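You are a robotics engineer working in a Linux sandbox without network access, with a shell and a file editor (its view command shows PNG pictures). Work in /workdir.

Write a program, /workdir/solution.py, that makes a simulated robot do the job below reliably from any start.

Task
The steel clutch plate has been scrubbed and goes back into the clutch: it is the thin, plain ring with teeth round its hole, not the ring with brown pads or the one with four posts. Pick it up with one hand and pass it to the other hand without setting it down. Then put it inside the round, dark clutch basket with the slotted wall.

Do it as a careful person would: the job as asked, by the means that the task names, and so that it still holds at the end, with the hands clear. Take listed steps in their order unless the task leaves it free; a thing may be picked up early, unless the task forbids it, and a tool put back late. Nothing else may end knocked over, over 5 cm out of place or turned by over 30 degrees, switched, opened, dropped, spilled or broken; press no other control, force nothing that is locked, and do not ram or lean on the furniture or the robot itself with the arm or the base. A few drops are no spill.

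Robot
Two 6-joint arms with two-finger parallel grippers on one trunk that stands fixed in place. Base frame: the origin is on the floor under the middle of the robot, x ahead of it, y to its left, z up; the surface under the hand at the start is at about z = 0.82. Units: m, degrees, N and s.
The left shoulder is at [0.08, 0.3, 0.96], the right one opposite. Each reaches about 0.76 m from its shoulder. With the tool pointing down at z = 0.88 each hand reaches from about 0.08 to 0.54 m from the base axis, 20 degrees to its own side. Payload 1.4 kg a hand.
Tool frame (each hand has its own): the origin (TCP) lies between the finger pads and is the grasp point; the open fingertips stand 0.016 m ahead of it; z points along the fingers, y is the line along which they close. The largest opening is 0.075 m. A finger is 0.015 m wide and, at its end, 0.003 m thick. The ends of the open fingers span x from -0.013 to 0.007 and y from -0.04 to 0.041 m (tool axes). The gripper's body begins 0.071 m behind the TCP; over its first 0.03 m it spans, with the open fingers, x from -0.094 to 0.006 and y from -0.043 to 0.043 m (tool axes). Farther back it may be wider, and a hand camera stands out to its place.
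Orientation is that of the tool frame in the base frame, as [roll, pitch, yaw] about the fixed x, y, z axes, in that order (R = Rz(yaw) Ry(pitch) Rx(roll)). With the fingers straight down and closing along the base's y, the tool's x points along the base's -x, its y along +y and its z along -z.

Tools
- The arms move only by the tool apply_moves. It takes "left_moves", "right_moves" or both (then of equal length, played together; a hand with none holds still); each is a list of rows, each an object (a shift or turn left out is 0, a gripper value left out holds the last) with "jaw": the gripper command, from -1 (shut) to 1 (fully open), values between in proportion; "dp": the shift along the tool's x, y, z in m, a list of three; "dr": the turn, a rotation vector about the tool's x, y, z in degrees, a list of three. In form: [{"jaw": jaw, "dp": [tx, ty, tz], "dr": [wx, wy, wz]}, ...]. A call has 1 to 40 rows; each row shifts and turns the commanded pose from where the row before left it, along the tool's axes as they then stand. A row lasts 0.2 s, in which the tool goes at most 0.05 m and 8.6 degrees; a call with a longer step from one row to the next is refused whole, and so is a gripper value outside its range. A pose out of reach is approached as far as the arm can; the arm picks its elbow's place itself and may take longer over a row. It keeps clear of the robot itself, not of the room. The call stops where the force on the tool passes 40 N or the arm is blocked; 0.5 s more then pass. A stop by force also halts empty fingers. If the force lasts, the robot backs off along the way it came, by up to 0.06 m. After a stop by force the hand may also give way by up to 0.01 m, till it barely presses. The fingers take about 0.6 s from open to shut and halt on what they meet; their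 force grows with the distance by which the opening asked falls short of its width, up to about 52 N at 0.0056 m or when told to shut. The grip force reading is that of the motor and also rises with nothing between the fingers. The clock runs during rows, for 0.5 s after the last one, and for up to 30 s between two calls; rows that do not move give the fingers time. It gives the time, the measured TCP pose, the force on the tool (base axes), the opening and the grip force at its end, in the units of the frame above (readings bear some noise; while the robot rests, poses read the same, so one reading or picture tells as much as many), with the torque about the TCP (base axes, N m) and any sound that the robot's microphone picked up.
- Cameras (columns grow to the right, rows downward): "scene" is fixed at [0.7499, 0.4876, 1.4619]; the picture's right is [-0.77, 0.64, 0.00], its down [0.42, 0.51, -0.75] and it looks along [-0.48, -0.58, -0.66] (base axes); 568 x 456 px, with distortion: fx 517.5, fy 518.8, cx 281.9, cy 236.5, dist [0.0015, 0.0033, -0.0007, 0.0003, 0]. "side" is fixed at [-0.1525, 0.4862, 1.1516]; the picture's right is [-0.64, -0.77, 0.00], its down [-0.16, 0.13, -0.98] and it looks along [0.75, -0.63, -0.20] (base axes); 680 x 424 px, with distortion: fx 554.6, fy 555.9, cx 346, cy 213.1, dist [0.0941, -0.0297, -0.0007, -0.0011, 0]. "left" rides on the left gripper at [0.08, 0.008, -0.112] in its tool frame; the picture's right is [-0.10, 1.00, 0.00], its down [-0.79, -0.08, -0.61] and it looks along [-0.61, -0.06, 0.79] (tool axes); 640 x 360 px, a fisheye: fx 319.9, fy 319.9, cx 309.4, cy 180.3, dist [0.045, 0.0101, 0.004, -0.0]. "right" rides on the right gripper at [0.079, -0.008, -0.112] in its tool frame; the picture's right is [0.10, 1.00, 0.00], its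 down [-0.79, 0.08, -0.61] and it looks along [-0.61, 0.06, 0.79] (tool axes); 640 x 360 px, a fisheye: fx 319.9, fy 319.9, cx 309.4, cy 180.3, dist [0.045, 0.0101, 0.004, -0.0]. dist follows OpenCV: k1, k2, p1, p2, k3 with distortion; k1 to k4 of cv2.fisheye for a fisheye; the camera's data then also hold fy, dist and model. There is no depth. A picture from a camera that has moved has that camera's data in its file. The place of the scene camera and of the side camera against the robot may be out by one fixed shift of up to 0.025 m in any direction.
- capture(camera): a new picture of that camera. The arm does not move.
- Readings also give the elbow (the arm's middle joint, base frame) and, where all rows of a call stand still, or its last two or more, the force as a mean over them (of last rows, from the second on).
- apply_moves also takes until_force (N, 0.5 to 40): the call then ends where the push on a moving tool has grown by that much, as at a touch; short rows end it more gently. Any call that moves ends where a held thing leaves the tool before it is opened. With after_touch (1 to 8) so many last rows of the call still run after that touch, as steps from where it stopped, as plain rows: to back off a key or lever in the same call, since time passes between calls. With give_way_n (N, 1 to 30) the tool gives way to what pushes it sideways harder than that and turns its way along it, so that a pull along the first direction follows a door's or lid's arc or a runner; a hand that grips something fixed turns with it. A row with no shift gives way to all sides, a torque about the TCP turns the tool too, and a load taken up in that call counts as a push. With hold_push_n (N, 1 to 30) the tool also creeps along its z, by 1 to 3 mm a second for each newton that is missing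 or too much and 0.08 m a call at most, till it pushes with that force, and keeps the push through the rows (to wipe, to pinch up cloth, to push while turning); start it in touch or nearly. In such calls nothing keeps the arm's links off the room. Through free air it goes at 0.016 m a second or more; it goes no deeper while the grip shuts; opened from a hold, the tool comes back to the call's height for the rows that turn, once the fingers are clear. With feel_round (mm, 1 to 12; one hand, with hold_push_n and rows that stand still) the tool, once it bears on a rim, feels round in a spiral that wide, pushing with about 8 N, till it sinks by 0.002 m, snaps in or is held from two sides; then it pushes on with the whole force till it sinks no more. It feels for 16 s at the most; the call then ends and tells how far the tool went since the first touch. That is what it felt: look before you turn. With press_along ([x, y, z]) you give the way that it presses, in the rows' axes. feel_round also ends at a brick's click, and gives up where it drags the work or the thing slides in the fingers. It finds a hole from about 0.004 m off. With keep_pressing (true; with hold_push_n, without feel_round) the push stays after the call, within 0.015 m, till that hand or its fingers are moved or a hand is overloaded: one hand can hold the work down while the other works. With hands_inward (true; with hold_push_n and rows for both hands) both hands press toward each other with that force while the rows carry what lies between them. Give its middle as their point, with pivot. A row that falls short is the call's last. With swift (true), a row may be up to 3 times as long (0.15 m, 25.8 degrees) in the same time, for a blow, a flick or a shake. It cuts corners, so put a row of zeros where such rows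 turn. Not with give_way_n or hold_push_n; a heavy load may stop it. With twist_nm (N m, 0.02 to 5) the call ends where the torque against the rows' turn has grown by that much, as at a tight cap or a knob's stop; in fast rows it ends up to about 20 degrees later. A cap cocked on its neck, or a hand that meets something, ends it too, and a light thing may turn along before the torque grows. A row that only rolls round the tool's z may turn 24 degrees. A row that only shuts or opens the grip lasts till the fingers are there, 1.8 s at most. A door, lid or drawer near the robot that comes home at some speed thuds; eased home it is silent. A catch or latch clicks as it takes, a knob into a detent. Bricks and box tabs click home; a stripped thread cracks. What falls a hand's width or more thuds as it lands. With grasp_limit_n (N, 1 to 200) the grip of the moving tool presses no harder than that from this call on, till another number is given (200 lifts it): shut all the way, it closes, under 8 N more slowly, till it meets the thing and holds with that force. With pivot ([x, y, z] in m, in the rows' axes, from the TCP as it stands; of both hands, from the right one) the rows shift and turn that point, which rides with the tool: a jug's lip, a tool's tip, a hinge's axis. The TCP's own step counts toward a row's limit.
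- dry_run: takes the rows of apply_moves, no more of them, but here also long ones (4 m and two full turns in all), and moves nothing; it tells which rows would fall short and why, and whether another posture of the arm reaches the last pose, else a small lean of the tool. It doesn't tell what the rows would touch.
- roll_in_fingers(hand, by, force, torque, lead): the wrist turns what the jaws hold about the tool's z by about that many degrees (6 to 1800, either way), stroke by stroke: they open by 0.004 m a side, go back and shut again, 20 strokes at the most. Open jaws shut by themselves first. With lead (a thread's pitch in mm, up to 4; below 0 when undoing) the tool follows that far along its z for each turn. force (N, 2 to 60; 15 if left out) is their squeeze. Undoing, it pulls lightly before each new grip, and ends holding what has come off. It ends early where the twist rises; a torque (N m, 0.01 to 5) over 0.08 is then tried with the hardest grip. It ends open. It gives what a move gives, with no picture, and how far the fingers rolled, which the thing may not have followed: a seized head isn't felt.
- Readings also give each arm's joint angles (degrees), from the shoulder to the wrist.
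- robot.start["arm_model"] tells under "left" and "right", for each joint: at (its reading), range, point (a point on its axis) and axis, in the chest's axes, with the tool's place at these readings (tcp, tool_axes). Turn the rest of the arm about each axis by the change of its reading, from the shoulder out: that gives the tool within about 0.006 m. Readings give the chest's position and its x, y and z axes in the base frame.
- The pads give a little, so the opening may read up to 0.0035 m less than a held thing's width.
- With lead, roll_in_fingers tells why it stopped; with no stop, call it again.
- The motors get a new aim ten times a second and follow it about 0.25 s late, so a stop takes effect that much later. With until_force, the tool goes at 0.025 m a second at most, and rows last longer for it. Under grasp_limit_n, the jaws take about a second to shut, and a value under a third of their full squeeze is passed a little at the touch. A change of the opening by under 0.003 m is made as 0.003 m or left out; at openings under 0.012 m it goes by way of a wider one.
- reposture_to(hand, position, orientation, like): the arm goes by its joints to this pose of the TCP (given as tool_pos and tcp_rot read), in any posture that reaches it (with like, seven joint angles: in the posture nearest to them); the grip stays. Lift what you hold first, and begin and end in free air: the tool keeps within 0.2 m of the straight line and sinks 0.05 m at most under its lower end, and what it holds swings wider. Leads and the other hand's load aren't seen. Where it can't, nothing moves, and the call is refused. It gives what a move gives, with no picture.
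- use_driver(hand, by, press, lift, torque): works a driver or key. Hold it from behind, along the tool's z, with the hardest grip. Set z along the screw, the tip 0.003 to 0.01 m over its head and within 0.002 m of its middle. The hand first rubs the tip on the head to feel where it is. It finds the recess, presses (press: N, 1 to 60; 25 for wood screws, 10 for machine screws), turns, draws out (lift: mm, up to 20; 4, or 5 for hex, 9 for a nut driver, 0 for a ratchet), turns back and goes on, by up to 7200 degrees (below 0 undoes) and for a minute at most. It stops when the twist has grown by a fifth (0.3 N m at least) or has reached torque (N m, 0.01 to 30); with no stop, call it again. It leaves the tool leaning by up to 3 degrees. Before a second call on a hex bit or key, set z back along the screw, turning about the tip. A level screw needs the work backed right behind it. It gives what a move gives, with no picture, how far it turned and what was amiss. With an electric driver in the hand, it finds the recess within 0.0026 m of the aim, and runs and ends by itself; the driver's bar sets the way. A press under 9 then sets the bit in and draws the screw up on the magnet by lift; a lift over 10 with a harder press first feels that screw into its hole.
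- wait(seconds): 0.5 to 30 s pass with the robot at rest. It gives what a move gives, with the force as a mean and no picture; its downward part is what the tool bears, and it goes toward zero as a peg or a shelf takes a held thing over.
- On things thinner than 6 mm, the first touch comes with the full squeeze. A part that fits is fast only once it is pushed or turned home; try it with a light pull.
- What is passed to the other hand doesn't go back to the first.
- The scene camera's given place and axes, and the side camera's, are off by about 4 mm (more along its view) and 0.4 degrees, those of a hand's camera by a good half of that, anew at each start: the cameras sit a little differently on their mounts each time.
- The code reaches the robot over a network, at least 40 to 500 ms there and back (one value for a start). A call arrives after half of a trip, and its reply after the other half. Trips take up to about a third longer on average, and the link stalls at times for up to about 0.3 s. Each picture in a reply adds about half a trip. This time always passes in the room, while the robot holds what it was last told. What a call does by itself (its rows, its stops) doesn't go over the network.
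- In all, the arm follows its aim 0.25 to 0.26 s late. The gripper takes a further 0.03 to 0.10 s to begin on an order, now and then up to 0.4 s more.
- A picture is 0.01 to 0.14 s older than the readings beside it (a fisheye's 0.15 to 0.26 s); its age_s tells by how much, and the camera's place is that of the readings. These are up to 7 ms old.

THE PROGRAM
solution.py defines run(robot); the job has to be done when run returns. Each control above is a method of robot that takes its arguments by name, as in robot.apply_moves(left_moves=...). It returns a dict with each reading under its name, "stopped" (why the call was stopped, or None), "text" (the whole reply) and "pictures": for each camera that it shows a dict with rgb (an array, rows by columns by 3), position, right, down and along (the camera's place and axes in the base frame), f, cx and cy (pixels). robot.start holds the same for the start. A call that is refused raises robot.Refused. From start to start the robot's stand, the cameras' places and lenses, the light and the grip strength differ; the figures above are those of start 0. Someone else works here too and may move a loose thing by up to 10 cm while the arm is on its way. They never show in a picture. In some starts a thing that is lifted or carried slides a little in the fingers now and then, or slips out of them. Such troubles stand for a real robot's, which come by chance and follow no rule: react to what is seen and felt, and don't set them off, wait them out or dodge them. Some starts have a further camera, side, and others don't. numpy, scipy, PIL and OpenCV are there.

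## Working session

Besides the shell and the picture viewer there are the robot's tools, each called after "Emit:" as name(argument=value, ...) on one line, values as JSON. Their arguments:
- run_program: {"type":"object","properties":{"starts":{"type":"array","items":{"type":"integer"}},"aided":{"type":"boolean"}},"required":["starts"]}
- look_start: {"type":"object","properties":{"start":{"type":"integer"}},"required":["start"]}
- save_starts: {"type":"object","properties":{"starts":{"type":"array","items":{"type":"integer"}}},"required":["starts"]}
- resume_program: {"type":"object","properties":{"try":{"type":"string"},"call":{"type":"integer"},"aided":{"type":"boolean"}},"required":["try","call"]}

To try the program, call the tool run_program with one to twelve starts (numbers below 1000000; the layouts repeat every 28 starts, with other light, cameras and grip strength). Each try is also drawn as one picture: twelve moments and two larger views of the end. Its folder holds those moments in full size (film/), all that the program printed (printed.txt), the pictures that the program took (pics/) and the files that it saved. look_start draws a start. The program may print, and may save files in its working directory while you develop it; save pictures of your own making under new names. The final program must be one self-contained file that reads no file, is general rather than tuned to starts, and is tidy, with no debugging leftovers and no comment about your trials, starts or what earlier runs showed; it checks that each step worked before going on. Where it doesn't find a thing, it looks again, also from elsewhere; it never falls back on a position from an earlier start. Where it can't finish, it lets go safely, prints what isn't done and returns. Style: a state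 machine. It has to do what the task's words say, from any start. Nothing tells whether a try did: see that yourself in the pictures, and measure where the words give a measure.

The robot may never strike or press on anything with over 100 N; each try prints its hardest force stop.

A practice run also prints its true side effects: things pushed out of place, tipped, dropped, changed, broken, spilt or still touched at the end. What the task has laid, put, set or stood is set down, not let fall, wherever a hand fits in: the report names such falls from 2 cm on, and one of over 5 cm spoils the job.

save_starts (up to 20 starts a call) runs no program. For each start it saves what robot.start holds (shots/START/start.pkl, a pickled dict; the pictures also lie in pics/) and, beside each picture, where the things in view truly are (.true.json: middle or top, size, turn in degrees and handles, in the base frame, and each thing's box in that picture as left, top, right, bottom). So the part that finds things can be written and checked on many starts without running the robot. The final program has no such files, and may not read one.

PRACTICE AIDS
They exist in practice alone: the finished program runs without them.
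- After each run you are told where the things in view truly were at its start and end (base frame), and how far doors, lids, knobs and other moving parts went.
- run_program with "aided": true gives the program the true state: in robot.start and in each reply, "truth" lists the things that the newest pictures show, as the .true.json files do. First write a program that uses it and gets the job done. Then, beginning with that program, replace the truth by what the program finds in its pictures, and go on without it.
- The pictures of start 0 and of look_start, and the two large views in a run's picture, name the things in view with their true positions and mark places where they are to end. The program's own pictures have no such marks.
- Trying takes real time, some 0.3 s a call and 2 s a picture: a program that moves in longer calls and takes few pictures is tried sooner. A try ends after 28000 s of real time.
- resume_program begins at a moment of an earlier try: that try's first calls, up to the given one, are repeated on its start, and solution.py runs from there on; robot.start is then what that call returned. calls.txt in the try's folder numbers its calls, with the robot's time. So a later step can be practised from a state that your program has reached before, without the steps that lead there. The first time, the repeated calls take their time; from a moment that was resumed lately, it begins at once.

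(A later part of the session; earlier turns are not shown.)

```bash
cd /workdir; python3 - <<'E'
import glob,re,numpy as np
for f in sorted(glob.glob('runs/009_*/trace.txt')+glob.glob('runs/01[01]_*/trace.txt')):
    st=None;T=[];Lo=[];first=None
    for l in open(f):
        if l.startswith('=='): st=l[3:].strip()
        m=re.search(r'Plate \[(.*?)\] lean (\S+).*intool \[(.*?)\] n \[(.*?)\]',l)
        if m:
            p=np.array(m[3].split(),float);n=np.array(m[4].split(),float)
            if st=='take':
                T.append((p,n)); first=first or (m[1],m[2])
            if st=='lower': Lo.append((p,n))
    print(f[5:16],'offer',first,'take',T[-1][0],T[-1][1][:2],'-> hover',Lo[0][0],Lo[0][1][:2],'last',Lo[-1][0],Lo[-1][1][:2])
E
```

```text
009_start10 offer ('406.   24.1 986.9', '30.5') take [-0.6 37.7  8.8] [ 0. -0.] -> hover [-1.5 39.8  4.3] [-0.01  0.  ] last [-1.9 39.7  5.7] [-0.01 -0.02]
009_start3/ offer ('419.1  18.5 972.4', '28.5') take [-2.3 37.7  8.5] [-0.01  0.  ] -> hover [-3.5 36.6  9.8] [-0.14  0.04] last [-2.6 36.6  9.2] [-0.16  0.04]
009_start4/ offer ('432.4  15.5 944.9', '32.2') take [-3.7 40.3  6.3] [-0.   -0.01] -> hover [ 1.8 37.7 11.9] [0.16 0.08] last [ 2.3 37.8 10.2] [0.17 0.07]
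009_start5/ offer ('410.4  21.9 997.7', '29.0') take [-5.6 38.2  5.2] [ 0.   -0.01] -> hover [-5.4 35.9  5. ] [0.02 0.  ] last [-5.5 34.9  3.5] [0.01 0.01]
009_start6/ offer ('411.3  31.2 976.3', '30.4') take [-2.5 38.5  5.8] [0. 0.] -> hover [-1.2 40.9  7.3] [-0.03  0.02] last [-0.7 40.3  5.3] [-0.04  0.04]
009_start7/ offer ('420.   19.5 971.4', '28.1') take [-1.8 37.8  6.9] [ 0.   -0.01] -> hover [-0.4 38.1  5.3] [-0.1   0.05] last [ 0.1 39.2  6.6] [-0.12  0.03]
009_start8/ offer ('418.   20.4 960. ', '30.1') take [-4.5 37.8  5. ] [-0.01 -0.  ] -> hover [ 0.  35.1 12.1] [-0.05  0.14] last [ 0.  34.6 11.1] [-0.05  0.14]
009_start9/ offer ('410.7  22.3 970.6', '32.2') take [-3.5 37.   7.3] [-0.01 -0.  ] -> hover [-4.  40.4  8.3] [-0.01 -0.03] last [-3.6 39.9  6.8] [-0.01 -0.01]
010_start11 offer ('425.9  21.1 944.4', '33.5') take [-1.9 39.6  7.4] [ 0.   -0.01] -> hover [-3.6 34.6  8.4] [0.03 0.01] last [-3.7 33.9  7.5] [0.03 0.02]
010_start12 offer ('437.4   9.3 949.1', '29.7') take [-2.4 39.6  5.9] [0. 0.] -> hover [-2.9 40.4  7.1] [-0.   -0.01] last [-2.5 39.9  6.3] [-0.    0.01]
010_start13 offer ('402.9  19.5 985.4', '28.8') take [-4.2 38.   6.5] [ 0. -0.] -> hover [-1.3 42.   7.7] [-0.   -0.04] last [-1.  40.9  5.5] [-0.01 -0.02]
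010_start14 offer ('408.7  29.7 974.1', '31.1') take [-2.2 37.3  8.6] [ 0.   -0.01] -> hover [-0.4 37.1 10. ] [-0.08  0.02] last [ 0.1 36.9  8.6] [-0.09  0.04]
010_start15 offer ('417.7  23.8 967.7', '29.7') take [-3.6 40.6  5.6] [0.01 0.01] -> hover [-0.2 40.9  9. ] [-0.16  0.04] last [ 0.1 41.   8. ] [-0.14  0.05]
010_start16 offer ('420.   29.  974.1', '32.8') take [-3.2 36.5  8.5] [-0.   -0.01] -> hover [-3.3 36.9 12. ] [0.08 0.01] last [-1.2 35.  10.2] [0.15 0.03]
010_start17 offer ('420.6  20.2 963.2', '30.3') take [-4.5 40.2  5.6] [0. 0.] -> hover [-3.4 34.6  7.3] [0.01 0.04] last [-2.1 33.2  5.5] [0.02 0.05]
010_start4/ offer ('430.5  15.  941.3', '32.3') take [-1.7 39.   7.7] [-0.01  0.  ] -> hover [ 0.6 39.1  9. ] [-0.01 -0.01] last [ 0.5 38.2  7.2] [-0.02  0.01]
011_start18 offer ('419.4  20.2 968.2', '32.3') take [-5.  39.8  6.5] [ 0.   -0.01] -> hover [-5.4 39.8  8.5] [-0.06 -0.01] last [-4.7 39.4  7.5] [-0.06  0.02]
011_start19 offer ('422.7  24.4 971. ', '30.3') take [-3.2 39.4  6.2] [ 0. -0.] -> hover [-6.3 38.4  6.8] [ 0.01 -0.02] last [-6.6 37.6  5.7] [0.01 0.  ]
011_start20 offer ('419.4  20.  959.3', '31.8') take [-3.8 38.4  7.3] [-0.02 -0.02] -> hover [ 2.7 37.9 10.6] [-0.17  0.07] last [ 2.2 37.9 10.2] [-0.15  0.08]
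011_start21 offer ('430.6  20.5 954.4', '31.3') take [-4.6 40.4  6.8] [0. 0.] -> hover [-1.9 39.2 11.1] [-0.11  0.06] last [-1.2 39.2  8.4] [-0.1   0.08]
011_start22 offer ('420.  31. 960.', '31.8') take [-3.9 36.9  6.8] [-0.   -0.01] -> hover [-4.9 39.2  8.9] [-0. -0.] last [-5.4 38.9  7. ] [-0.01  0.02]
011_start23 offer ('416.1  22.2 965.3', '31.6') take [-1.5 37.6  6.6] [-0.01 -0.  ] -> hover [-5.2 37.7  6.9] [0.02 0.  ] last [-4.5 36.7  4.4] [-0.    0.02]
011_start24 offer ('408.6  36.5 994.3', '30.9') take [-4.7 38.9  4.8] [-0.01 -0.02] -> hover [-3.4 40.3  5.6] [-0.06 -0.  ] last [-1.  39.1  3.9] [-0.06  0.02]
011_start25 offer ('396.1  25.6 988.7', '29.7') take [-4.3 38.3  5.1] [0. 0.] -> hover [-3.3 39.4  5.3] [-0.    0.01] last [-3.  39.2  5.5] [-0.01  0.01]
011_start26 offer ('423.6  30.1 983.1', '29.6') take [-3.  39.4  7.3] [-0. -0.] -> hover [-5.2 35.8  7.8] [0.02 0.01] last [-4.9 35.2  6.9] [0.02 0.02]
011_start27 offer ('418.3  21.5 963.5', '32.2') take [-3.4 37.1  6.9] [-0.02  0.02] -> hover [-0.7 39.4  8.4] [-0.07  0.03] last [-1.  39.3  8.1] [-0.1   0.03]
```

View /workdir/runs/014_start12/film.png

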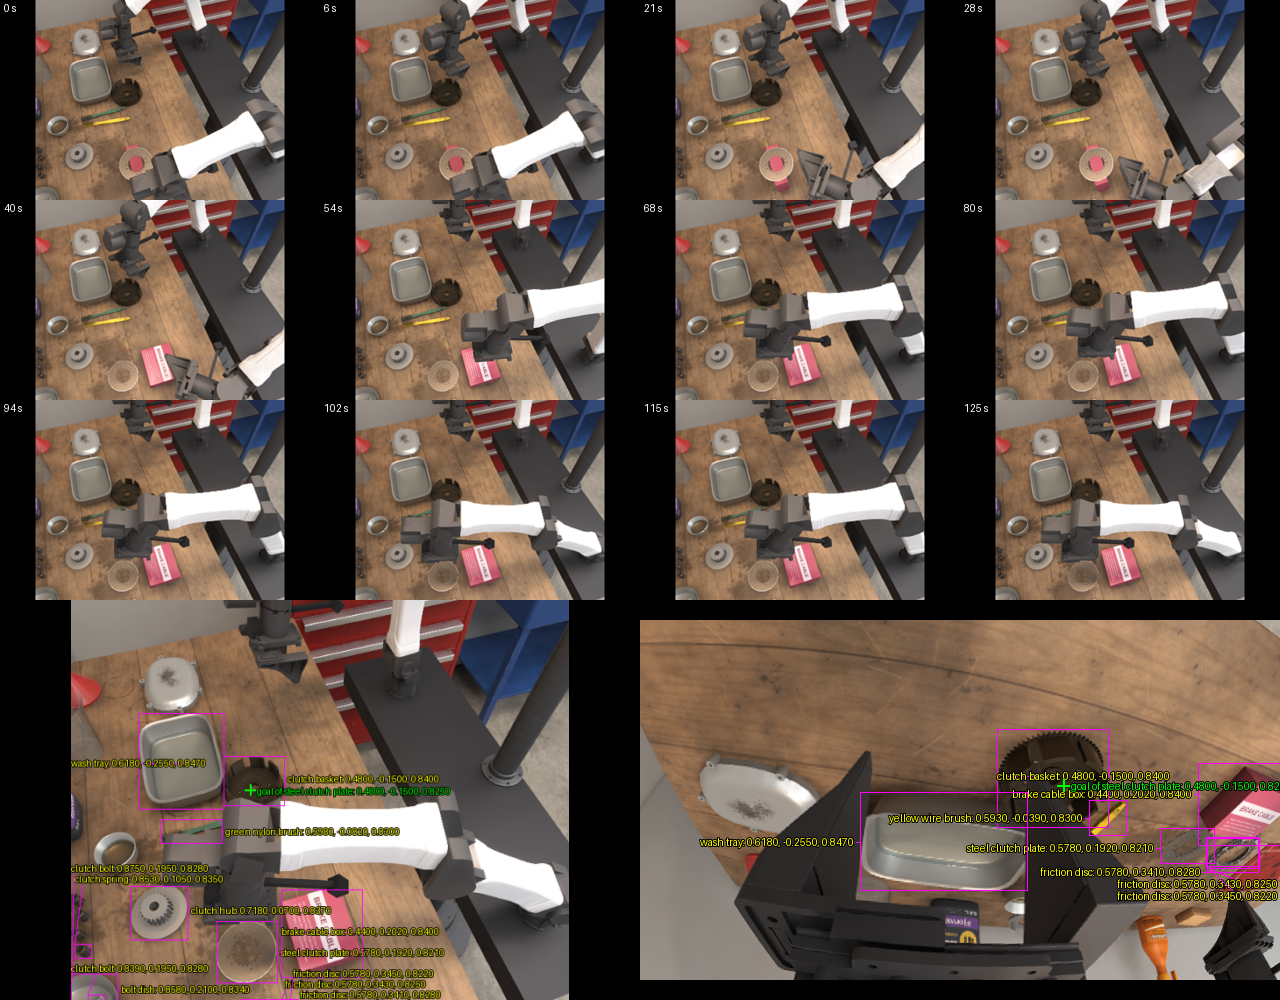

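```bash
cd /workdir/dev; ls; python3 build.py; wc -l ../solution.py vis.py shapes.py rig.py job.py; cat build.py
```

```text
a1.py
build.py
cam.py
dbg.py
devhook.py
edit.py
exp_base.py
exp_hyst.py
exp_slip.py
explib.py
job.py
job_v1.py
job_v2.py
k2.py
k3.py
k4.py
kin.py
rig.py
rig_v1.py
rig_v2.py
shapes.py
show.py
t1.py
t10.py
t11.py
t12.py
t13.py
t2.py
t3.py
t4.py
t5.py
t6.py
t7.py
t8.py
t9.py
vis.py
  1324 ../solution.py
   258 vis.py
   212 shapes.py
   281 rig.py
   485 job.py
  2560 total
import sys,re
parts=[open(f'/workdir/dev/{n}.py').read() for n in ('vis','shapes','rig','job')]
s=parts[0].rstrip()+'\n'
for p in parts[1:]: s+='\n\n'+re.sub(r'^from \w+ import \*\n+','',p).rstrip()+'\n'
if 'final' not in sys.argv:
    job=parts[3]; st=set(re.findall(r'    def (\w+)\(self\)',job[job.index('# ---- states'):job.index('# ---- finding')]))
    s+=f'\nSTATES={sorted(st)}\n'+open('/workdir/dev/devhook.py').read()
    for x in sys.argv[1:]: s+='\n'+open(x).read()
open('/workdir/solution.py','w').write(s)
```

```bash
cd /workdir/dev; cat vis.py
```

```text
from contextlib import suppress
from itertools import product

import cv2
import numpy as np
from scipy.ndimage import uniform_filter1d
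from scipy.spatial.transform import Rotation

# ---------------------------------------------------------------- geometry

UP = np.array([0.0, 0.0, 1.0])


def unit(v):
    v = np.asarray(v, float)
    return v / (np.linalg.norm(v, axis=-1, keepdims=True) + 1e-12)


def turn(axis, degrees):
    return Rotation.from_rotvec(unit(axis) * np.radians(degrees)).as_matrix()


def rotvec(R):
    return Rotation.from_matrix(R).as_rotvec()


def heading(degrees):
    a = np.radians(degrees)
    return np.stack([np.cos(a), np.sin(a), np.zeros_like(a)], -1)


def axes_from(z, y):
    """The right-handed axes whose z is given and whose y is nearest to y."""
    z = unit(z)
    y = unit(np.asarray(y, float) - z * np.dot(y, z))
    return np.column_stack([np.cross(y, z), y, z])


def angle_between(a, b):
    return np.degrees(np.arccos(np.clip(np.dot(unit(a), unit(b)), -1, 1)))


class Pose:
    def __init__(self, p=(0, 0, 0), R=np.eye(3)):
        self.p = np.array(p, float)
        self.R = np.array(R, float)

    x = property(lambda self: self.R[:, 0])
    y = property(lambda self: self.R[:, 1])
    z = property(lambda self: self.R[:, 2])

    def __matmul__(self, other):
        return Pose(self.p + self.R @ other.p, self.R @ other.R)

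    def __call__(self, points):
        return np.asarray(points, float) @ self.R.T + self.p

    def inv(self):
        return Pose(-self.R.T @ self.p, self.R.T)

    def shifted(self, d):
        return Pose(self.p + d, self.R)

    def toward(self, other, share):
        step = Rotation.from_rotvec(rotvec(self.R.T @ other.R) * share).as_matrix()
        return Pose(self.p + (other.p - self.p) * share, self.R @ step)

    def gap(self, other):
        """Distance (m) and angle (degrees) to another pose."""
        return (np.linalg.norm(other.p - self.p),
                np.degrees(np.linalg.norm(rotvec(self.R.T @ other.R))))


# ---------------------------------------------------------------- pictures

WIDE, NARROW = (4.0, 2.5, 1.5, 1.0, 0.8), (1.2, 1.0, 0.8)


def sample(image, uv):
    flat = np.asarray(uv, np.float32).reshape(-1, uv.shape[-2], 2)
    out = cv2.remap(image, flat, None, cv2.INTER_LINEAR)
    return out.reshape(uv.shape[:-1] + image.shape[2:])


class View:
    """One picture with its camera, prepared for matching edges."""

    def __init__(self, picture):
        self.data = picture
        self.fixed = picture.get("model") != "fisheye"
        self.eye = np.array(picture["position"], float)
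        self.axes = np.array([picture[k] for k in ("right", "down", "along")], float)
        level = np.log(picture["rgb"].astype(np.float32) + 20)
        red, green, blue = cv2.split(level)
        colour = cv2.merge([(red + green + blue) / 3, red - green, 0.7 * (green - blue)])
        self.colour = cv2.GaussianBlur(colour, (0, 0), 0.7)
        self.slope_u = cv2.Sobel(self.colour, cv2.CV_32F, 1, 0) / 8
        self.slope_v = cv2.Sobel(self.colour, cv2.CV_32F, 0, 1) / 8
        steep = np.sqrt((self.slope_u ** 2 + self.slope_v ** 2).sum(2))
        self.grain = max(0.008, float(np.percentile(steep, 35)))
        self.free = np.zeros(steep.shape, np.float32)
        self.free[3:-3, 3:-3] = 1
        self.screen = None

    def project(self, points):
        cam = (points - self.eye) @ self.axes.T
        k = self.data.get("dist", np.zeros(5))
        if self.data.get("model") == "fisheye":
            r = np.hypot(cam[..., 0], cam[..., 1]) + 1e-12
            t = np.minimum(np.arctan2(r, cam[..., 2]), 1.7)
            t2 = t * t
            s = t * (1 + t2 * (k[0] + t2 * (k[1] + t2 * (k[2] + t2 * k[3])))) / r
            u, v = cam[..., 0] * s, cam[..., 1] * s
        else:
            depth = np.maximum(cam[..., 2], 1e-3)
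            a, b = cam[..., 0] / depth, cam[..., 1] / depth
            r2 = np.minimum(a * a + b * b, 1.0)
            s = 1 + r2 * (k[0] + r2 * (k[1] + r2 * k[4]))
            u = a * s + 2 * k[2] * a * b + k[3] * (r2 + 2 * a * a)
            v = b * s + 2 * k[3] * a * b + k[2] * (r2 + 2 * b * b)
        fy = self.data.get("fy", self.data["f"])
        uv = np.stack([u * self.data["f"] + self.data["cx"], v * fy + self.data["cy"]], -1)
        return np.clip(uv, -2000, 3000)

    def hide(self, points, margin=3):
        """Leaves the convex outline of these points out of all matching."""
        outline = cv2.convexHull(np.round(self.project(points)).astype(np.int32))
        cv2.fillConvexPoly(self.free, outline, 0)
        cv2.polylines(self.free, [outline], True, 0, 2 * margin)

    def shows(self, uv):
        return sample(self.free, uv) > 0.99

    def edge_strength(self, uv, normal):
        """How clearly (0 to 1) an edge with this normal passes at uv, and its plain slope."""
        du, dv = sample(self.slope_u, uv), sample(self.slope_v, uv)
        nu, nv = normal[..., :1], normal[..., 1:]
        across = ((du * nu + dv * nv) ** 2).sum(-1)
        along = ((du * nv - dv * nu) ** 2).sum(-1)
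        clear = np.maximum(across - 3 * along, 0) / (across + along + (2.5 * self.grain) ** 2)
        return clear * self.shows(uv), across


def ring_kernel(radius, cell, width):
    n = int((radius + 3 * width) / cell) + 1
    y, x = np.mgrid[-n:n + 1, -n:n + 1] * cell
    weight = np.exp(-0.5 * ((np.hypot(x, y) - radius) / width) ** 2)
    weight /= weight.sum()
    twice = 2 * np.arctan2(y, x)
    return [(weight * f(twice)).astype(np.float32) for f in (np.cos, np.sin)]


def ring_votes(view, plane, half, rings, cell):
    """For each point of a plane, how well edges in the picture circle it."""
    reach = max(radius for radius, _ in rings) + 0.004
    pad = int(reach / cell) + 1
    nx, ny = (int(h / cell) + pad for h in half)
    y, x = np.mgrid[-ny:ny + 1, -nx:nx + 1] * cell
    uv = view.project(plane(np.stack([x, y, np.zeros_like(x)], -1)))
    du, dv = sample(view.slope_u, uv), sample(view.slope_v, uv)
    by_y, by_x = np.gradient(uv.astype(np.float32), axis=(0, 1))
    gx = du * by_x[..., :1] + dv * by_x[..., 1:]
    gy = du * by_y[..., :1] + dv * by_y[..., 1:]
    xx, yy, xy = (gx * gx).sum(-1), (gy * gy).sum(-1), (gx * gy).sum(-1)
    steep = (du * du + dv * dv).sum(-1)
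    gain = view.shows(uv) * steep / (steep + (2.5 * view.grain) ** 2) / (xx + yy + 1e-12)
    parts = [(gain * part).astype(np.float32) for part in (xx - yy, 2 * xy)]
    votes = 0
    for radius, weight in rings:
        for part, kernel in zip(parts, ring_kernel(radius, cell, cell)):
            votes = votes + weight * cv2.filter2D(part, -1, kernel)
    inner = (slice(pad, -pad), slice(pad, -pad))
    return votes[inner], x[inner], y[inner]


def ring_candidates(view, shape, guess, half, heights, count, cell=0.002):
    """The likeliest places of a round shape, within half of a guess and at these heights over it."""
    found = []
    for height in heights:
        votes = 0
        for level, rings in shape.RINGS:
            layer, x, y = ring_votes(view, guess.shifted(guess.z * (height + level)), half, rings, cell)
            votes = votes + layer
        peaks = np.argwhere(votes == cv2.dilate(votes, np.ones((7, 7), np.uint8)))
        for row, col in sorted(peaks, key=lambda rc: -votes[rc[0], rc[1]])[:count]:
            found.append((votes[row, col], guess((x[row, col], y[row, col], height))))
    kept = []
    for _, place in sorted(found, key=lambda item: -item[0]):
        ray = unit(place - view.eye)
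        alike = sum(np.linalg.norm(np.cross(ray, other - place)) < 0.008 for other in kept)
        if alike < 2:
            kept.append(place)
    return [Pose(place, guess.R) for place in kept[:count]]


def edge_points(view, shape, pose):
    """The shape's edges that the picture can show: points, pixels and normals in the picture."""
    points, tangents = shape.edges(pose.inv()(view.eye))
    points, tangents = pose(points), tangents @ pose.R.T
    uv = view.project(points)
    run = unit(view.project(points + 1e-4 * tangents) - uv)
    keep = view.shows(uv)
    if view.screen is not None and shape is not Plate:
        keep &= ~Plate.covers(view.screen, points, view.eye)
    return points[keep], uv[keep], np.stack([run[:, 1], -run[:, 0]], -1)[keep], keep.mean()


def fit_edges(view, shape, pose, lean, widths=WIDE):
    """Draws a pose onto the picture's edges; lean (degrees) is how far its axis may be off."""
    first = pose
    stiffness = np.diag([0.03 ** -2] * 3 + [np.radians(lean) ** -2] * 2 + [0.1 ** -2])
    for width in widths:
        points, uv, normal, _ = edge_points(view, shape, pose)
        if len(points) < 20:
            break
        offsets = np.arange(-3 * width - 1, 3 * width + 1.1, 0.33)
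        clear, slope = view.edge_strength(uv[:, None] + offsets[:, None] * normal[:, None], normal[:, None])
        crest = (slope >= np.roll(slope, 1, 1)) & (slope > np.roll(slope, -1, 1))
        crest[:, [0, -1]] = False
        clear = clear * crest * np.sqrt(slope / (slope.max(1, keepdims=True) + 1e-12))
        moves = list(np.eye(3)) + [np.cross(axis, points - pose.p) for axis in pose.R.T]
        J = np.stack([((view.project(points + 1e-5 * m) - uv) * normal).sum(1) / 1e-5 for m in moves], 1)
        drift = np.r_[pose.p - first.p, pose.R.T @ np.cross(first.z, pose.z)]
        step = np.zeros(6)
        for _ in range(8):
            pull = clear * np.exp(-0.5 * ((offsets - (J @ step)[:, None]) / width) ** 2)
            total = pull.sum(1)
            weight = 0.2 * total / (total + 0.15) / width ** 2
            aim = pull @ offsets / (total + 1e-9)
            step = np.linalg.solve(J.T @ (J * weight[:, None]) + stiffness,
                                   J.T @ (weight * aim) - stiffness @ drift)
        pose = Pose(pose.p + step[:3], pose.R @ Rotation.from_rotvec(step[3:]).as_matrix())
    return pose


def edge_support(view, shape, pose, slack=0.7):
    """The share of the shape's shown edges that the picture bears out, and the share shown."""
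    points, uv, normal, shown = edge_points(view, shape, pose)
    if len(points) < 20:
        return 0.0, 0.0
    offsets = np.arange(-slack, slack + 0.1, 0.7)
    clear, _ = view.edge_strength(uv[:, None] + offsets[:, None] * normal[:, None], normal[:, None])
    return float(clear.max(1).mean()), float(shown)


def evidence(view, shape, pose, slack=0.7):
    """How much more of all the shape's edges the picture bears out than it would by chance."""
    support, shown = edge_support(view, shape, pose, slack)
    return (support - 0.3) * shown


def circle(radius, level, degrees):
    out = heading(np.asarray(degrees, float))
    return out * radius + UP * level, np.cross(UP, out)


def joined(pieces):
    return tuple(np.concatenate(part) for part in zip(*pieces))
```

```bash
cd /workdir/dev; cat shapes.py
```

```text
from vis import *


# ---------------------------------------------------------------- the things

class Plate:
    """The steel plate: a flat ring with teeth round its hole. Origin in its middle, z its axis."""
    RADIUS, TOOTH_TIP, TOOTH_ROOT, TEETH, THICKNESS = 0.054, 0.0242, 0.0275, 21, 0.002
    WALL_MIDDLE = (RADIUS + TOOTH_TIP) / 2
    RINGS = [(0.0, [(RADIUS, 1.0), (0.026, 0.5)])]
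    HOLE, FACE = (0.006, 0.011, 0.016), (0.037, 0.042, 0.047)

    @classmethod
    def edges(cls, eye):
        points, tangents = circle(cls.RADIUS, 0.0, np.arange(0, 360, 2.5))
        facing = ((eye - points)[:, :2] * points[:, :2]).sum(1) > 0
        points[:, 2] = np.sign(eye[2]) * np.where(facing, -0.5, 0.5) * cls.THICKNESS
        return points, tangents

    @classmethod
    def outline(cls, pose):
        return pose(circle(cls.RADIUS, 0.0, np.arange(0, 360, 10))[0])

    @classmethod
    def covers(cls, pose, points, eye):
        """Which of the points the plate at this pose hides from the eye."""
        points, eye = pose.inv()(points), pose.inv()(eye)
        share = points[:, 2] / (points[:, 2] - eye[2] + 1e-12)
        radius = np.linalg.norm((points + share[:, None] * (eye - points))[:, :2], axis=1)
        return (share > 0) & (radius < cls.RADIUS + 0.003) & (radius > cls.TOOTH_TIP - 0.0015)

    @classmethod
    def teeth(cls, view, pose, slack=0.002):
        """How clearly (0 to 1) the teeth show, within slack of this pose."""
        steps = np.linspace(-slack, slack, round(slack / 0.0005) + 1)
        return max(cls.ripple(view, pose @ Pose((x, y, 0))) for x in steps for y in steps)

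    @classmethod
    def ripple(cls, view, pose):
        """How evenly the colour round the hole swings at the pitch of the teeth."""
        per_tooth = 8
        degrees = np.arange(cls.TEETH * per_tooth) * 360 / (cls.TEETH * per_tooth)
        uv = view.project(pose(circle((cls.TOOTH_TIP + cls.TOOTH_ROOT) / 2, 0.0, degrees)[0]))
        colour = sample(view.colour, uv)
        swing = colour - uniform_filter1d(colour, per_tooth, axis=0, mode="wrap")
        wave = np.exp(1j * np.radians(degrees) * cls.TEETH)[:, None]
        span = 2 * per_tooth
        tuned = uniform_filter1d(swing * wave, span, axis=0, mode="wrap")
        power = uniform_filter1d((swing ** 2).sum(1), span, mode="wrap")
        shown = uniform_filter1d(view.shows(uv).astype(float), span, mode="wrap") > 0.99
        if shown.mean() < 0.2:
            return 0.0
        return float(np.abs((2 * (tuned ** 2).sum(1) / (power + view.grain ** 2))[shown].mean()))

    @staticmethod
    def clutter(view, pose, radii):
        """The share of these circles that shows edges: pads on the face do, and a boss in the hole."""
        uv = view.project(pose(np.concatenate([circle(r, 0.0, np.arange(0, 360, 3))[0] for r in radii])))
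        steep = np.hypot(sample(view.slope_u, uv), sample(view.slope_v, uv)).max(1)
        shown = view.shows(uv)
        return float((steep[shown] > 4 * view.grain).sum() / (shown.sum() + 1))


class Basket:
    """The clutch basket: a toothed base with a slotted wall. Origin under its middle, a slot on x."""
    INNER, OUTER, BORE = 0.0567, 0.0624, 0.0112
    FLOOR, BOSS, HEIGHT, SLOTS, SLOT_ANGLE = 0.0055, 0.008, 0.040, 8, 13.5
    RINGS = [(FLOOR, [(BORE, 0.7), (0.064, 0.6)]), (HEIGHT, [(0.060, 1.0)])]
    SPINS = (0, 11, 22, 34)

    @classmethod
    def edges(cls, eye):
        pitch = 360 / cls.SLOTS
        slots = np.arange(cls.SLOTS)[:, None] * pitch
        walls = (slots + np.linspace(cls.SLOT_ANGLE / 2 + 2, pitch - cls.SLOT_ANGLE / 2 - 2, 9)).ravel()
        sides = (slots + np.array([-0.5, 0.5]) * cls.SLOT_ANGLE).ravel()
        pieces = [circle(cls.INNER, cls.HEIGHT, walls), circle(cls.OUTER, cls.HEIGHT, walls),
                  circle(cls.INNER, cls.FLOOR, walls[::2]), circle(cls.BORE, cls.BOSS, np.arange(0, 360, 12))]
        for level in np.linspace(cls.FLOOR + 0.004, cls.HEIGHT - 0.003, 6):
            for radius in (cls.INNER, cls.OUTER):
                pieces.append((circle(radius, level, sides)[0], np.tile(UP, (len(sides), 1))))
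        points, tangents = joined(pieces)
        seen = ~cls.behind_wall(points, eye)
        return points[seen], tangents[seen]

    @classmethod
    def behind_wall(cls, points, eye):
        way = points[:, None] + unit(eye - points)[:, None] * np.arange(0.001, 0.1, 0.0015)[:, None]
        radius = np.hypot(way[..., 0], way[..., 1])
        pitch = 360 / cls.SLOTS
        bearing = np.degrees(np.arctan2(way[..., 1], way[..., 0]))
        from_slot = np.abs((bearing + pitch / 2) % pitch - pitch / 2)
        return ((radius > cls.INNER + 0.0002) & (radius < cls.OUTER - 0.0002)
                & (way[..., 2] < cls.HEIGHT) & (from_slot > cls.SLOT_ANGLE / 2 + 0.2)).any(1)


class Box:
    """The carton under the plate. Origin in the middle of its top, x across its narrow side."""
    HALF = np.array([0.020, 0.065, 0.055])

    @classmethod
    def edges(cls, eye):
        middle = -UP * cls.HALF[2]
        pieces = []
        for run in range(3):
            a, b = (run + 1) % 3, (run + 2) % 3
            steps = np.arange(-cls.HALF[run] + 0.002, cls.HALF[run] - 0.001, 0.004)
            for side_a, side_b in ((-1, -1), (-1, 1), (1, -1), (1, 1)):
                if side_a * (eye - middle)[a] > cls.HALF[a] or side_b * (eye - middle)[b] > cls.HALF[b]:
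                    points = np.zeros((len(steps), 3))
                    points[:, run], points[:, a], points[:, b] = steps, side_a * cls.HALF[a], side_b * cls.HALF[b]
                    pieces.append((points + middle, np.tile(np.eye(3)[run], (len(steps), 1))))
        return joined(pieces)


class Stack:
    """The carton with the plate on it, as one shape with the carton's origin."""

    def __init__(self, box, plate):
        self.plate = box.inv() @ plate

    def edges(self, eye):
        points, tangents = Box.edges(eye)
        seen = ~Plate.covers(self.plate, points, eye)
        ring, run = Plate.edges(self.plate.inv()(eye))
        return joined([(points[seen], tangents[seen]), (self.plate(ring[::2]), run[::2] @ self.plate.R.T)])


FINGER = np.array([(0.006, -0.001, 0.015), (0.006, 0.003, 0.015), (-0.004, -0.001, 0.015),
                   (0.006, 0.022, -0.052), (0.006, 0.025, -0.065), (0.006, -0.001, -0.065),
                   (-0.075, -0.001, -0.062), (-0.075, 0.025, -0.065)])
RAIL = np.array([(x, y, z) for x in (-0.03, 0.006) for y in (-0.046, 0.046) for z in (-0.060, -0.100)])


def hide_gripper(view, tool, opening, margin=3):
    for side in (-1, 1):
        view.hide(tool((FINGER + (0, opening / 2, 0)) * (1, side, 1)), margin)
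    view.hide(tool(RAIL), margin)


# ---------------------------------------------------------------- finding them

def plate_fits(view, guess, half, heights, lean, count):
    """The rings of the plate's size near a guess, each rated by how well its rim and teeth show."""
    fits = [fit_edges(view, Plate, guess, lean, NARROW)]
    fits += [fit_edges(view, Plate, start, lean)
             for start in [guess] + ring_candidates(view, Plate, guess, half, heights, count)]
    for pose in fits:
        support, shown = edge_support(view, Plate, pose)
        if support > 0.45 and shown > 0.4:
            yield support + Plate.ripple(view, pose), pose


def find_plate(view, guess, half, heights, lean, count, least_teeth):
    """The plate's pose, told from the other rings by its teeth, plain face and bare hole; or None."""
    return best_over(0.65, [(merit - Plate.clutter(view, pose, Plate.HOLE), pose)
                            for merit, pose in plate_fits(view, guess, half, heights, lean, count)
                            if Plate.teeth(view, pose) >= least_teeth and Plate.clutter(view, pose, Plate.FACE) < 0.25])


def find_plate_again(view, pose, spread, lean):
    """The plate's pose where it is known to within spread, or None."""
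    return best_over(0.65, plate_fits(view, pose, (spread, spread), np.linspace(-0.7, 0.7, 5) * spread, lean, 4))


def best_over(least, rated):
    """The best of some (merit, item) pairs if its merit is over least, else None."""
    return max([(least, None), *rated], key=lambda pair: pair[0])[1]


def find_basket(view, guess, half, heights, lean, count=3):
    """The basket's pose near a guess, or None."""
    starts = [guess]
    for start in ring_candidates(view, Basket, guess, half, heights, count):
        starts += [start @ Pose(R=turn(UP, spin)) for spin in Basket.SPINS]
    return best_fit(view, Basket, starts, lean, 0.55, 0.5)


def find_box(view, plate, lean):
    """The pose of the carton under the plate, or None."""
    view.screen = plate
    top = plate.shifted(-plate.z * Plate.THICKNESS / 2)
    starts = [top @ Pose(R=turn(UP, spin)) @ Pose((across, along, 0))
              for spin in range(0, 180, 5) for across in (-0.01, 0, 0.01) for along in (-0.015, 0, 0.015)]
    starts.sort(key=lambda pose: -edge_support(view, Box, pose, 4.0)[0])
    return best_fit(view, Box, starts[:8], lean, 0.55, 0.3)


def plate_lies_in(view, basket):
    """Whether the plate's teeth show on the basket's floor."""
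    return Plate.teeth(view, basket @ Pose(UP * (Basket.FLOOR + Plate.THICKNESS)), 0.004) > 0.35


def best_fit(view, shape, starts, lean, least_support, least_shown):
    """The likeliest of the fits from these starts, or None if the picture does not bear it out."""
    best = max((fit_edges(view, shape, start, lean) for start in starts),
               key=lambda pose: evidence(view, shape, pose))
    support, shown = edge_support(view, shape, best)
    return best if support > least_support and shown > least_shown else None


def find_again(view, shape, pose, spread, lean, least_support, least_shown):
    """The pose of a shape that was known to within spread, or None; farther off it has to show more clearly."""
    near = np.linspace(-spread, spread, 2 * round(spread / 0.006) + 1)
    far = np.linspace(-0.049, 0.049, 15)
    starts = [pose]
    for shifts in (product(near, near, near), product(far, far, [0.0])):
        starts += sorted(map(pose.shifted, shifts), key=lambda start: -evidence(view, shape, start, 3.0))[:5]
    found = best_fit(view, shape, starts, lean, least_support, least_shown)
    if found is None or np.abs(found.p - pose.p).max() < spread + 0.002:
        return found
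    return found if edge_support(view, shape, found)[0] > least_support + 0.14 else None
```

```bash
cd /workdir/dev; cat rig.py
```

```text
from shapes import *


# ---------------------------------------------------------------- the robot

TABLE = 0.82
CLUTTER_TOP = TABLE + 0.065
FULL_OPENING = 0.075
FINGER_AHEAD = 0.016
HAND_BODY = np.array([*product(np.linspace(-0.09, 0.006, 7), np.linspace(-0.06, 0.06, 7), (-0.06, -0.10)),
                      *product(np.linspace(0.02, 0.10, 5), (-0.025, 0.0, 0.025), (-0.10,)),
                      *(np.array([-0.044, 0, z]) + 0.05 * heading(a) for a in range(0, 360, 30) for z in (-0.15, -0.22))])
GRIPPER_HULL = np.vstack([HAND_BODY, [(0.0, y, FINGER_AHEAD) for y in (-0.04, 0.04)]])


class Setback(Exception):
    """A step did not work; the state machine decides how to go on."""


class Arm:
    """One arm's kinematics, and what is known of its command and its errors."""
    PLAY = np.array([0.2, 0.5, 0.2, 0.2, 0.28, 0.22])

    def __init__(self, name, start):
        self.name = name
        model = start["arm_model"][name]
        self.moving = [i for i, axis in enumerate(model["axis"]) if np.any(axis)]
        chest = Pose(start["chest position"], np.array(start["chest axes"]).T)
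        self.rest = np.array(model["at"])[self.moving]
        self.low, self.high = np.array(model["range"])[self.moving].T
        self.axes = unit(np.array(model["axis"])[self.moving] @ chest.R.T)
        self.points = chest(np.array(model["point"])[self.moving])
        self.rest_tool = chest @ Pose(model["tcp"], np.array(model["tool_axes"]).T)
        self.shoulder = self.points[0]
        self.skew = np.eye(3)
        self.engaged = False
        self.held = None
        self.update(start)
        self.forget_command()

    def update(self, reply):
        self.read = Pose(reply[self.name + "_tool_pos"],
                         Rotation.from_euler("xyz", reply[self.name + "_tcp_rot"], degrees=True).as_matrix())
        self.opening = reply[self.name + "_width"]
        self.squeeze = reply[self.name + "_finger_force"]
        self.joints, _ = self.solve(self.tool, np.array(reply[self.name + "_joint angles"])[self.moving])

    def forget_command(self):
        self.command = self.aim = self.joints
        self.sense = np.zeros(6)

    @property
    def holds(self):
        return self.held is not None and self.opening > 0.0006

    @property
    def tool(self):
        """The tool's pose, put right for the skew that the hand's camera has shown."""
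        return Pose(self.read.p, self.skew @ self.read.R)

    def forward(self, joints):
        """The tool's pose as it would be read at these joint angles, and its Jacobian."""
        turns = Rotation.from_rotvec(self.axes * np.radians(joints - self.rest)[:, None]).as_matrix()
        link, points, axes = Pose(), [], []
        for point, axis, R in zip(self.points, self.axes, turns):
            points.append(link(point))
            axes.append(link.R @ axis)
            link = link @ Pose(point - R @ point, R)
        tool, axes = link @ self.rest_tool, np.array(axes)
        return tool, np.vstack([np.cross(axes, tool.p - np.array(points)).T, 0.2 * axes.T])

    def pose_at(self, joints):
        tool, _ = self.forward(joints)
        return Pose(tool.p, self.skew @ tool.R)

    def solve(self, pose, seed):
        """The joint angles for a pose, and how many degrees they keep from their ends."""
        joints = np.array(seed, float)
        for _ in range(40):
            tool, J = self.forward(joints)
            miss = np.r_[pose.p - tool.p, 0.2 * rotvec(self.skew.T @ pose.R @ tool.R.T)]
            if np.linalg.norm(miss) < 2e-5:
                return joints, min((joints - self.low).min(), (self.high - joints).min(), joints[2] - 22)
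            step = np.degrees(np.linalg.solve(J.T @ J + 1e-6 * np.eye(6), J.T @ miss))
            joints += step * min(1.0, 20 / np.abs(step).max())
        return joints, -90.0

    def posture(self, pose):
        """Like solve, from a handful of usual postures."""
        seeds = [np.array([10, 30, elbow, wrist, swing, roll])
                 for elbow, wrist, swing in ((80, 50, 90), (130, -55, 40)) for roll in (0, -80, 80)]
        best = self.solve(pose, self.joints)
        for seed in seeds:
            if best[1] < 0:
                best = max(best, self.solve(pose, seed), key=lambda solved: solved[1])
        return best

    def margin(self, poses):
        """The least margin of the joints over a run of poses."""
        joints, least = self.posture(poses[0])
        for pose in poses[1:]:
            if least > 0:
                joints, margin = self.solve(pose, joints)
                least = min(least, margin)
        return least

    def leaned(self, pose):
        """The pose with the fingers leaned away from the shoulder as far as the arm needs to reach it."""
        axis = np.cross(pose.p - self.shoulder, UP)
        poses = (Pose(pose.p, turn(axis, degrees) @ pose.R) for degrees in (0, 4, 8, 12, 17, 24))
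        return next((leaning for leaning in poses if self.posture(leaning)[1] > 2), pose)

    def line(self, joints, goal, pace):
        """Joint angles along the straight way to a pose, or None where it leaves the arm's reach."""
        first = self.pose_at(joints)
        path = []
        for share in eased(*first.gap(goal), pace):
            joints, margin = self.solve(first.toward(goal, share), joints)
            if margin < 0.3:
                return None
            path.append(joints)
        return path

    def swing(self, joints, goal_joints, pace):
        """Joint angles along the way on which all joints turn evenly."""
        marks = [self.pose_at(joints + (goal_joints - joints) * share) for share in np.linspace(0, 1, 7)]
        length, degrees = 6 * np.max([a.gap(b) for a, b in zip(marks, marks[1:])], axis=0)
        return [joints + (goal_joints - joints) * share for share in eased(length, degrees, pace)]

    def rows(self, first, path):
        """Rows for a path from these joint angles, each joint led by the play that friction leaves in it."""
        lead = self.command - first
        self.aim, before = first, self.forward(self.command)[0]
        rows = []
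        for joints in path:
            sense = np.clip(self.sense + (joints - self.aim) / 0.12, -1, 1)
            lead = lead + (sense - self.sense) * self.PLAY
            self.aim, self.sense = joints, sense
            self.command = np.clip(joints + lead, self.low + 0.2, self.high - 0.2)
            after = self.forward(self.command)[0]
            step = before.inv() @ after
            parts = int(max(np.divide(Pose().gap(step), (0.048, 8.4)))) + 1
            for k in range(parts):
                part = Pose().toward(step, k / parts).inv() @ Pose().toward(step, (k + 1) / parts)
                rows.append({"dp": part.p.tolist(), "dr": np.degrees(rotvec(part.R)).tolist()})
            before = after
        return rows

    def hull(self, tool):
        if self.held is None:
            return tool(GRIPPER_HULL)
        return np.vstack([tool(GRIPPER_HULL), Plate.outline(tool @ self.held)])


def eased(length, degrees, pace):
    """Shares of a way, one a row, that start and end gently; pace is in m a row."""
    count = int(1.5 * max(length / pace, degrees / (200 * pace))) + 2
    t = np.arange(1, count + 1) / count
    return t * t * (3 - 2 * t)


class Rig:
    """Both arms and the cameras."""
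    BRISK, STEADY, GENTLE = 0.035, 0.022, 0.008

    def __init__(self, robot):
        self.robot = robot
        self.left, self.right = Arm("left", robot.start), Arm("right", robot.start)
        self.box = None

    def play(self, arm, rows):
        for first in range(0, len(rows), 40):
            try:
                reply = self.robot.apply_moves(**{arm.name + "_moves": rows[first:first + 40]})
            except self.robot.Refused as refusal:
                arm.forget_command()
                raise Setback(f"the {arm.name} arm refused a move: {refusal}")
            self.left.update(reply)
            self.right.update(reply)
            if reply["stopped"]:
                arm.forget_command()
                raise Setback(reply["stopped"])

    def play_path(self, arm, first, path):
        """Plays a path of joint angles and checks that the tool has got to its end."""
        self.play(arm, arm.rows(first, path))
        distance, degrees = arm.tool.gap(arm.pose_at(path[-1]))
        if distance > 0.035 or degrees > 12:
            raise Setback(f"the {arm.name} arm fell short of its pose")

    def set_opening(self, arm, opening, rows=2):
        arm.held = None
        self.play(arm, [{"jaw": 2 * opening / FULL_OPENING - 1}] * rows)

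    def go_straight(self, arm, goal, pace=STEADY, touching=False):
        """Goes along a line. In touch with something it goes on from its last aim, so no push builds up."""
        first = arm.aim if touching else arm.joints
        path = arm.line(first, goal, pace)
        if path is None:
            raise Setback(f"the {arm.name} arm cannot reach its next pose")
        arm.engaged = True
        self.play_path(arm, first, path)

    def go_exactly(self, arm, goal, pace=GENTLE, within=0.0018):
        for _ in range(3):
            self.go_straight(arm, goal, pace)
            distance, degrees = arm.tool.gap(goal)
            if distance > 0.013:
                raise Setback(f"something is in the {arm.name} hand's way")
            if distance < within and degrees < 1.2:
                break

    def back_off(self, arm, way, pace=STEADY):
        """Goes this way, or as much of it as the arm reaches."""
        for share in (1.0, 0.8, 0.6, 0.4):
            goal = arm.leaned(arm.pose_at(arm.aim).shifted(way * share))
            if arm.line(arm.aim, goal, pace) is not None:
                self.go_straight(arm, goal, pace, touching=True)
                break
        arm.engaged = False

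    def headroom(self, arm, tool):
        """How far the gripper and its load stay above what stands on the table."""
        points = arm.hull(tool)
        tops = np.full(len(points), CLUTTER_TOP)
        if self.box is None:
            tops[:] = TABLE + 0.13
        else:
            near = (np.abs(self.box.inv()(points)[:, :2]) < np.array([Plate.RADIUS, Box.HALF[1]]) + 0.035).all(1)
            tops[near] = max(CLUTTER_TOP, self.box.p[2] + 0.015)
        return (points[:, 2] - tops).min()

    def travel(self, arm, goal):
        """Goes to a pose over the things on the table, rising first and sinking last as needed."""
        pace = self.BRISK if arm.held is None else self.STEADY
        lifts = (0.03, 0.06, 0.09, 0.13)
        starts = [arm.tool] + [arm.leaned(arm.tool.shifted(UP * lift)) for lift in lifts]
        ends = [goal] + [arm.leaned(goal.shifted(UP * lift)) for lift in lifts]
        best_room, best_path = -0.02, None
        for start, end in sorted(product(starts, ends), key=lambda pair: pair[0].p[2] + pair[1].p[2]):
            if best_room >= 0 or min(self.headroom(arm, start), self.headroom(arm, end)) <= best_room:
                continue
            up = [arm.joints] if start is starts[0] else arm.line(arm.joints, start, pace)
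            joints, margin = arm.posture(end)
            down = [] if end is goal else arm.line(joints, goal, pace)
            if margin > 0.3 and up is not None and down is not None:
                across = arm.swing(up[-1], joints, pace)
                room = min(self.headroom(arm, arm.pose_at(joints)) for joints in across)
                if room > best_room:
                    best_room, best_path = room, up + across + down
        if best_path is None:
            raise Setback(f"the {arm.name} arm has no free way to its next pose")
        arm.engaged = False
        self.play_path(arm, arm.joints, best_path)

    def picture(self, camera):
        return self.robot.capture(camera=camera)["pictures"][camera]

    def scene_view(self):
        return View(self.picture("scene"))

    def hand_view(self, arm):
        """A new picture from a hand at rest, with its gripper and its load left out."""
        self.play(arm, [{"dp": [0, 0, 0]}])
        picture = dict(self.picture(arm.name))
        picture["position"] = arm.read.p + arm.skew @ (picture["position"] - arm.read.p)
        for key in ("right", "down", "along"):
            picture[key] = arm.skew @ picture[key]
        view = View(picture)
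        hide_gripper(view, arm.tool, arm.opening)
        if arm.held is not None:
            view.screen = arm.tool @ arm.held
        return view

    def level(self, arm, pose):
        """Learns the hand's skew from a thing that stands level; gives the thing's pose put right."""
        fix = Rotation.from_rotvec(np.cross(pose.z, UP)).as_matrix()
        if np.degrees(np.linalg.norm(rotvec(fix @ arm.skew))) > 11:
            return pose
        arm.skew = fix @ arm.skew
        return Pose(arm.read.p + fix @ (pose.p - arm.read.p), fix @ pose.R)
```

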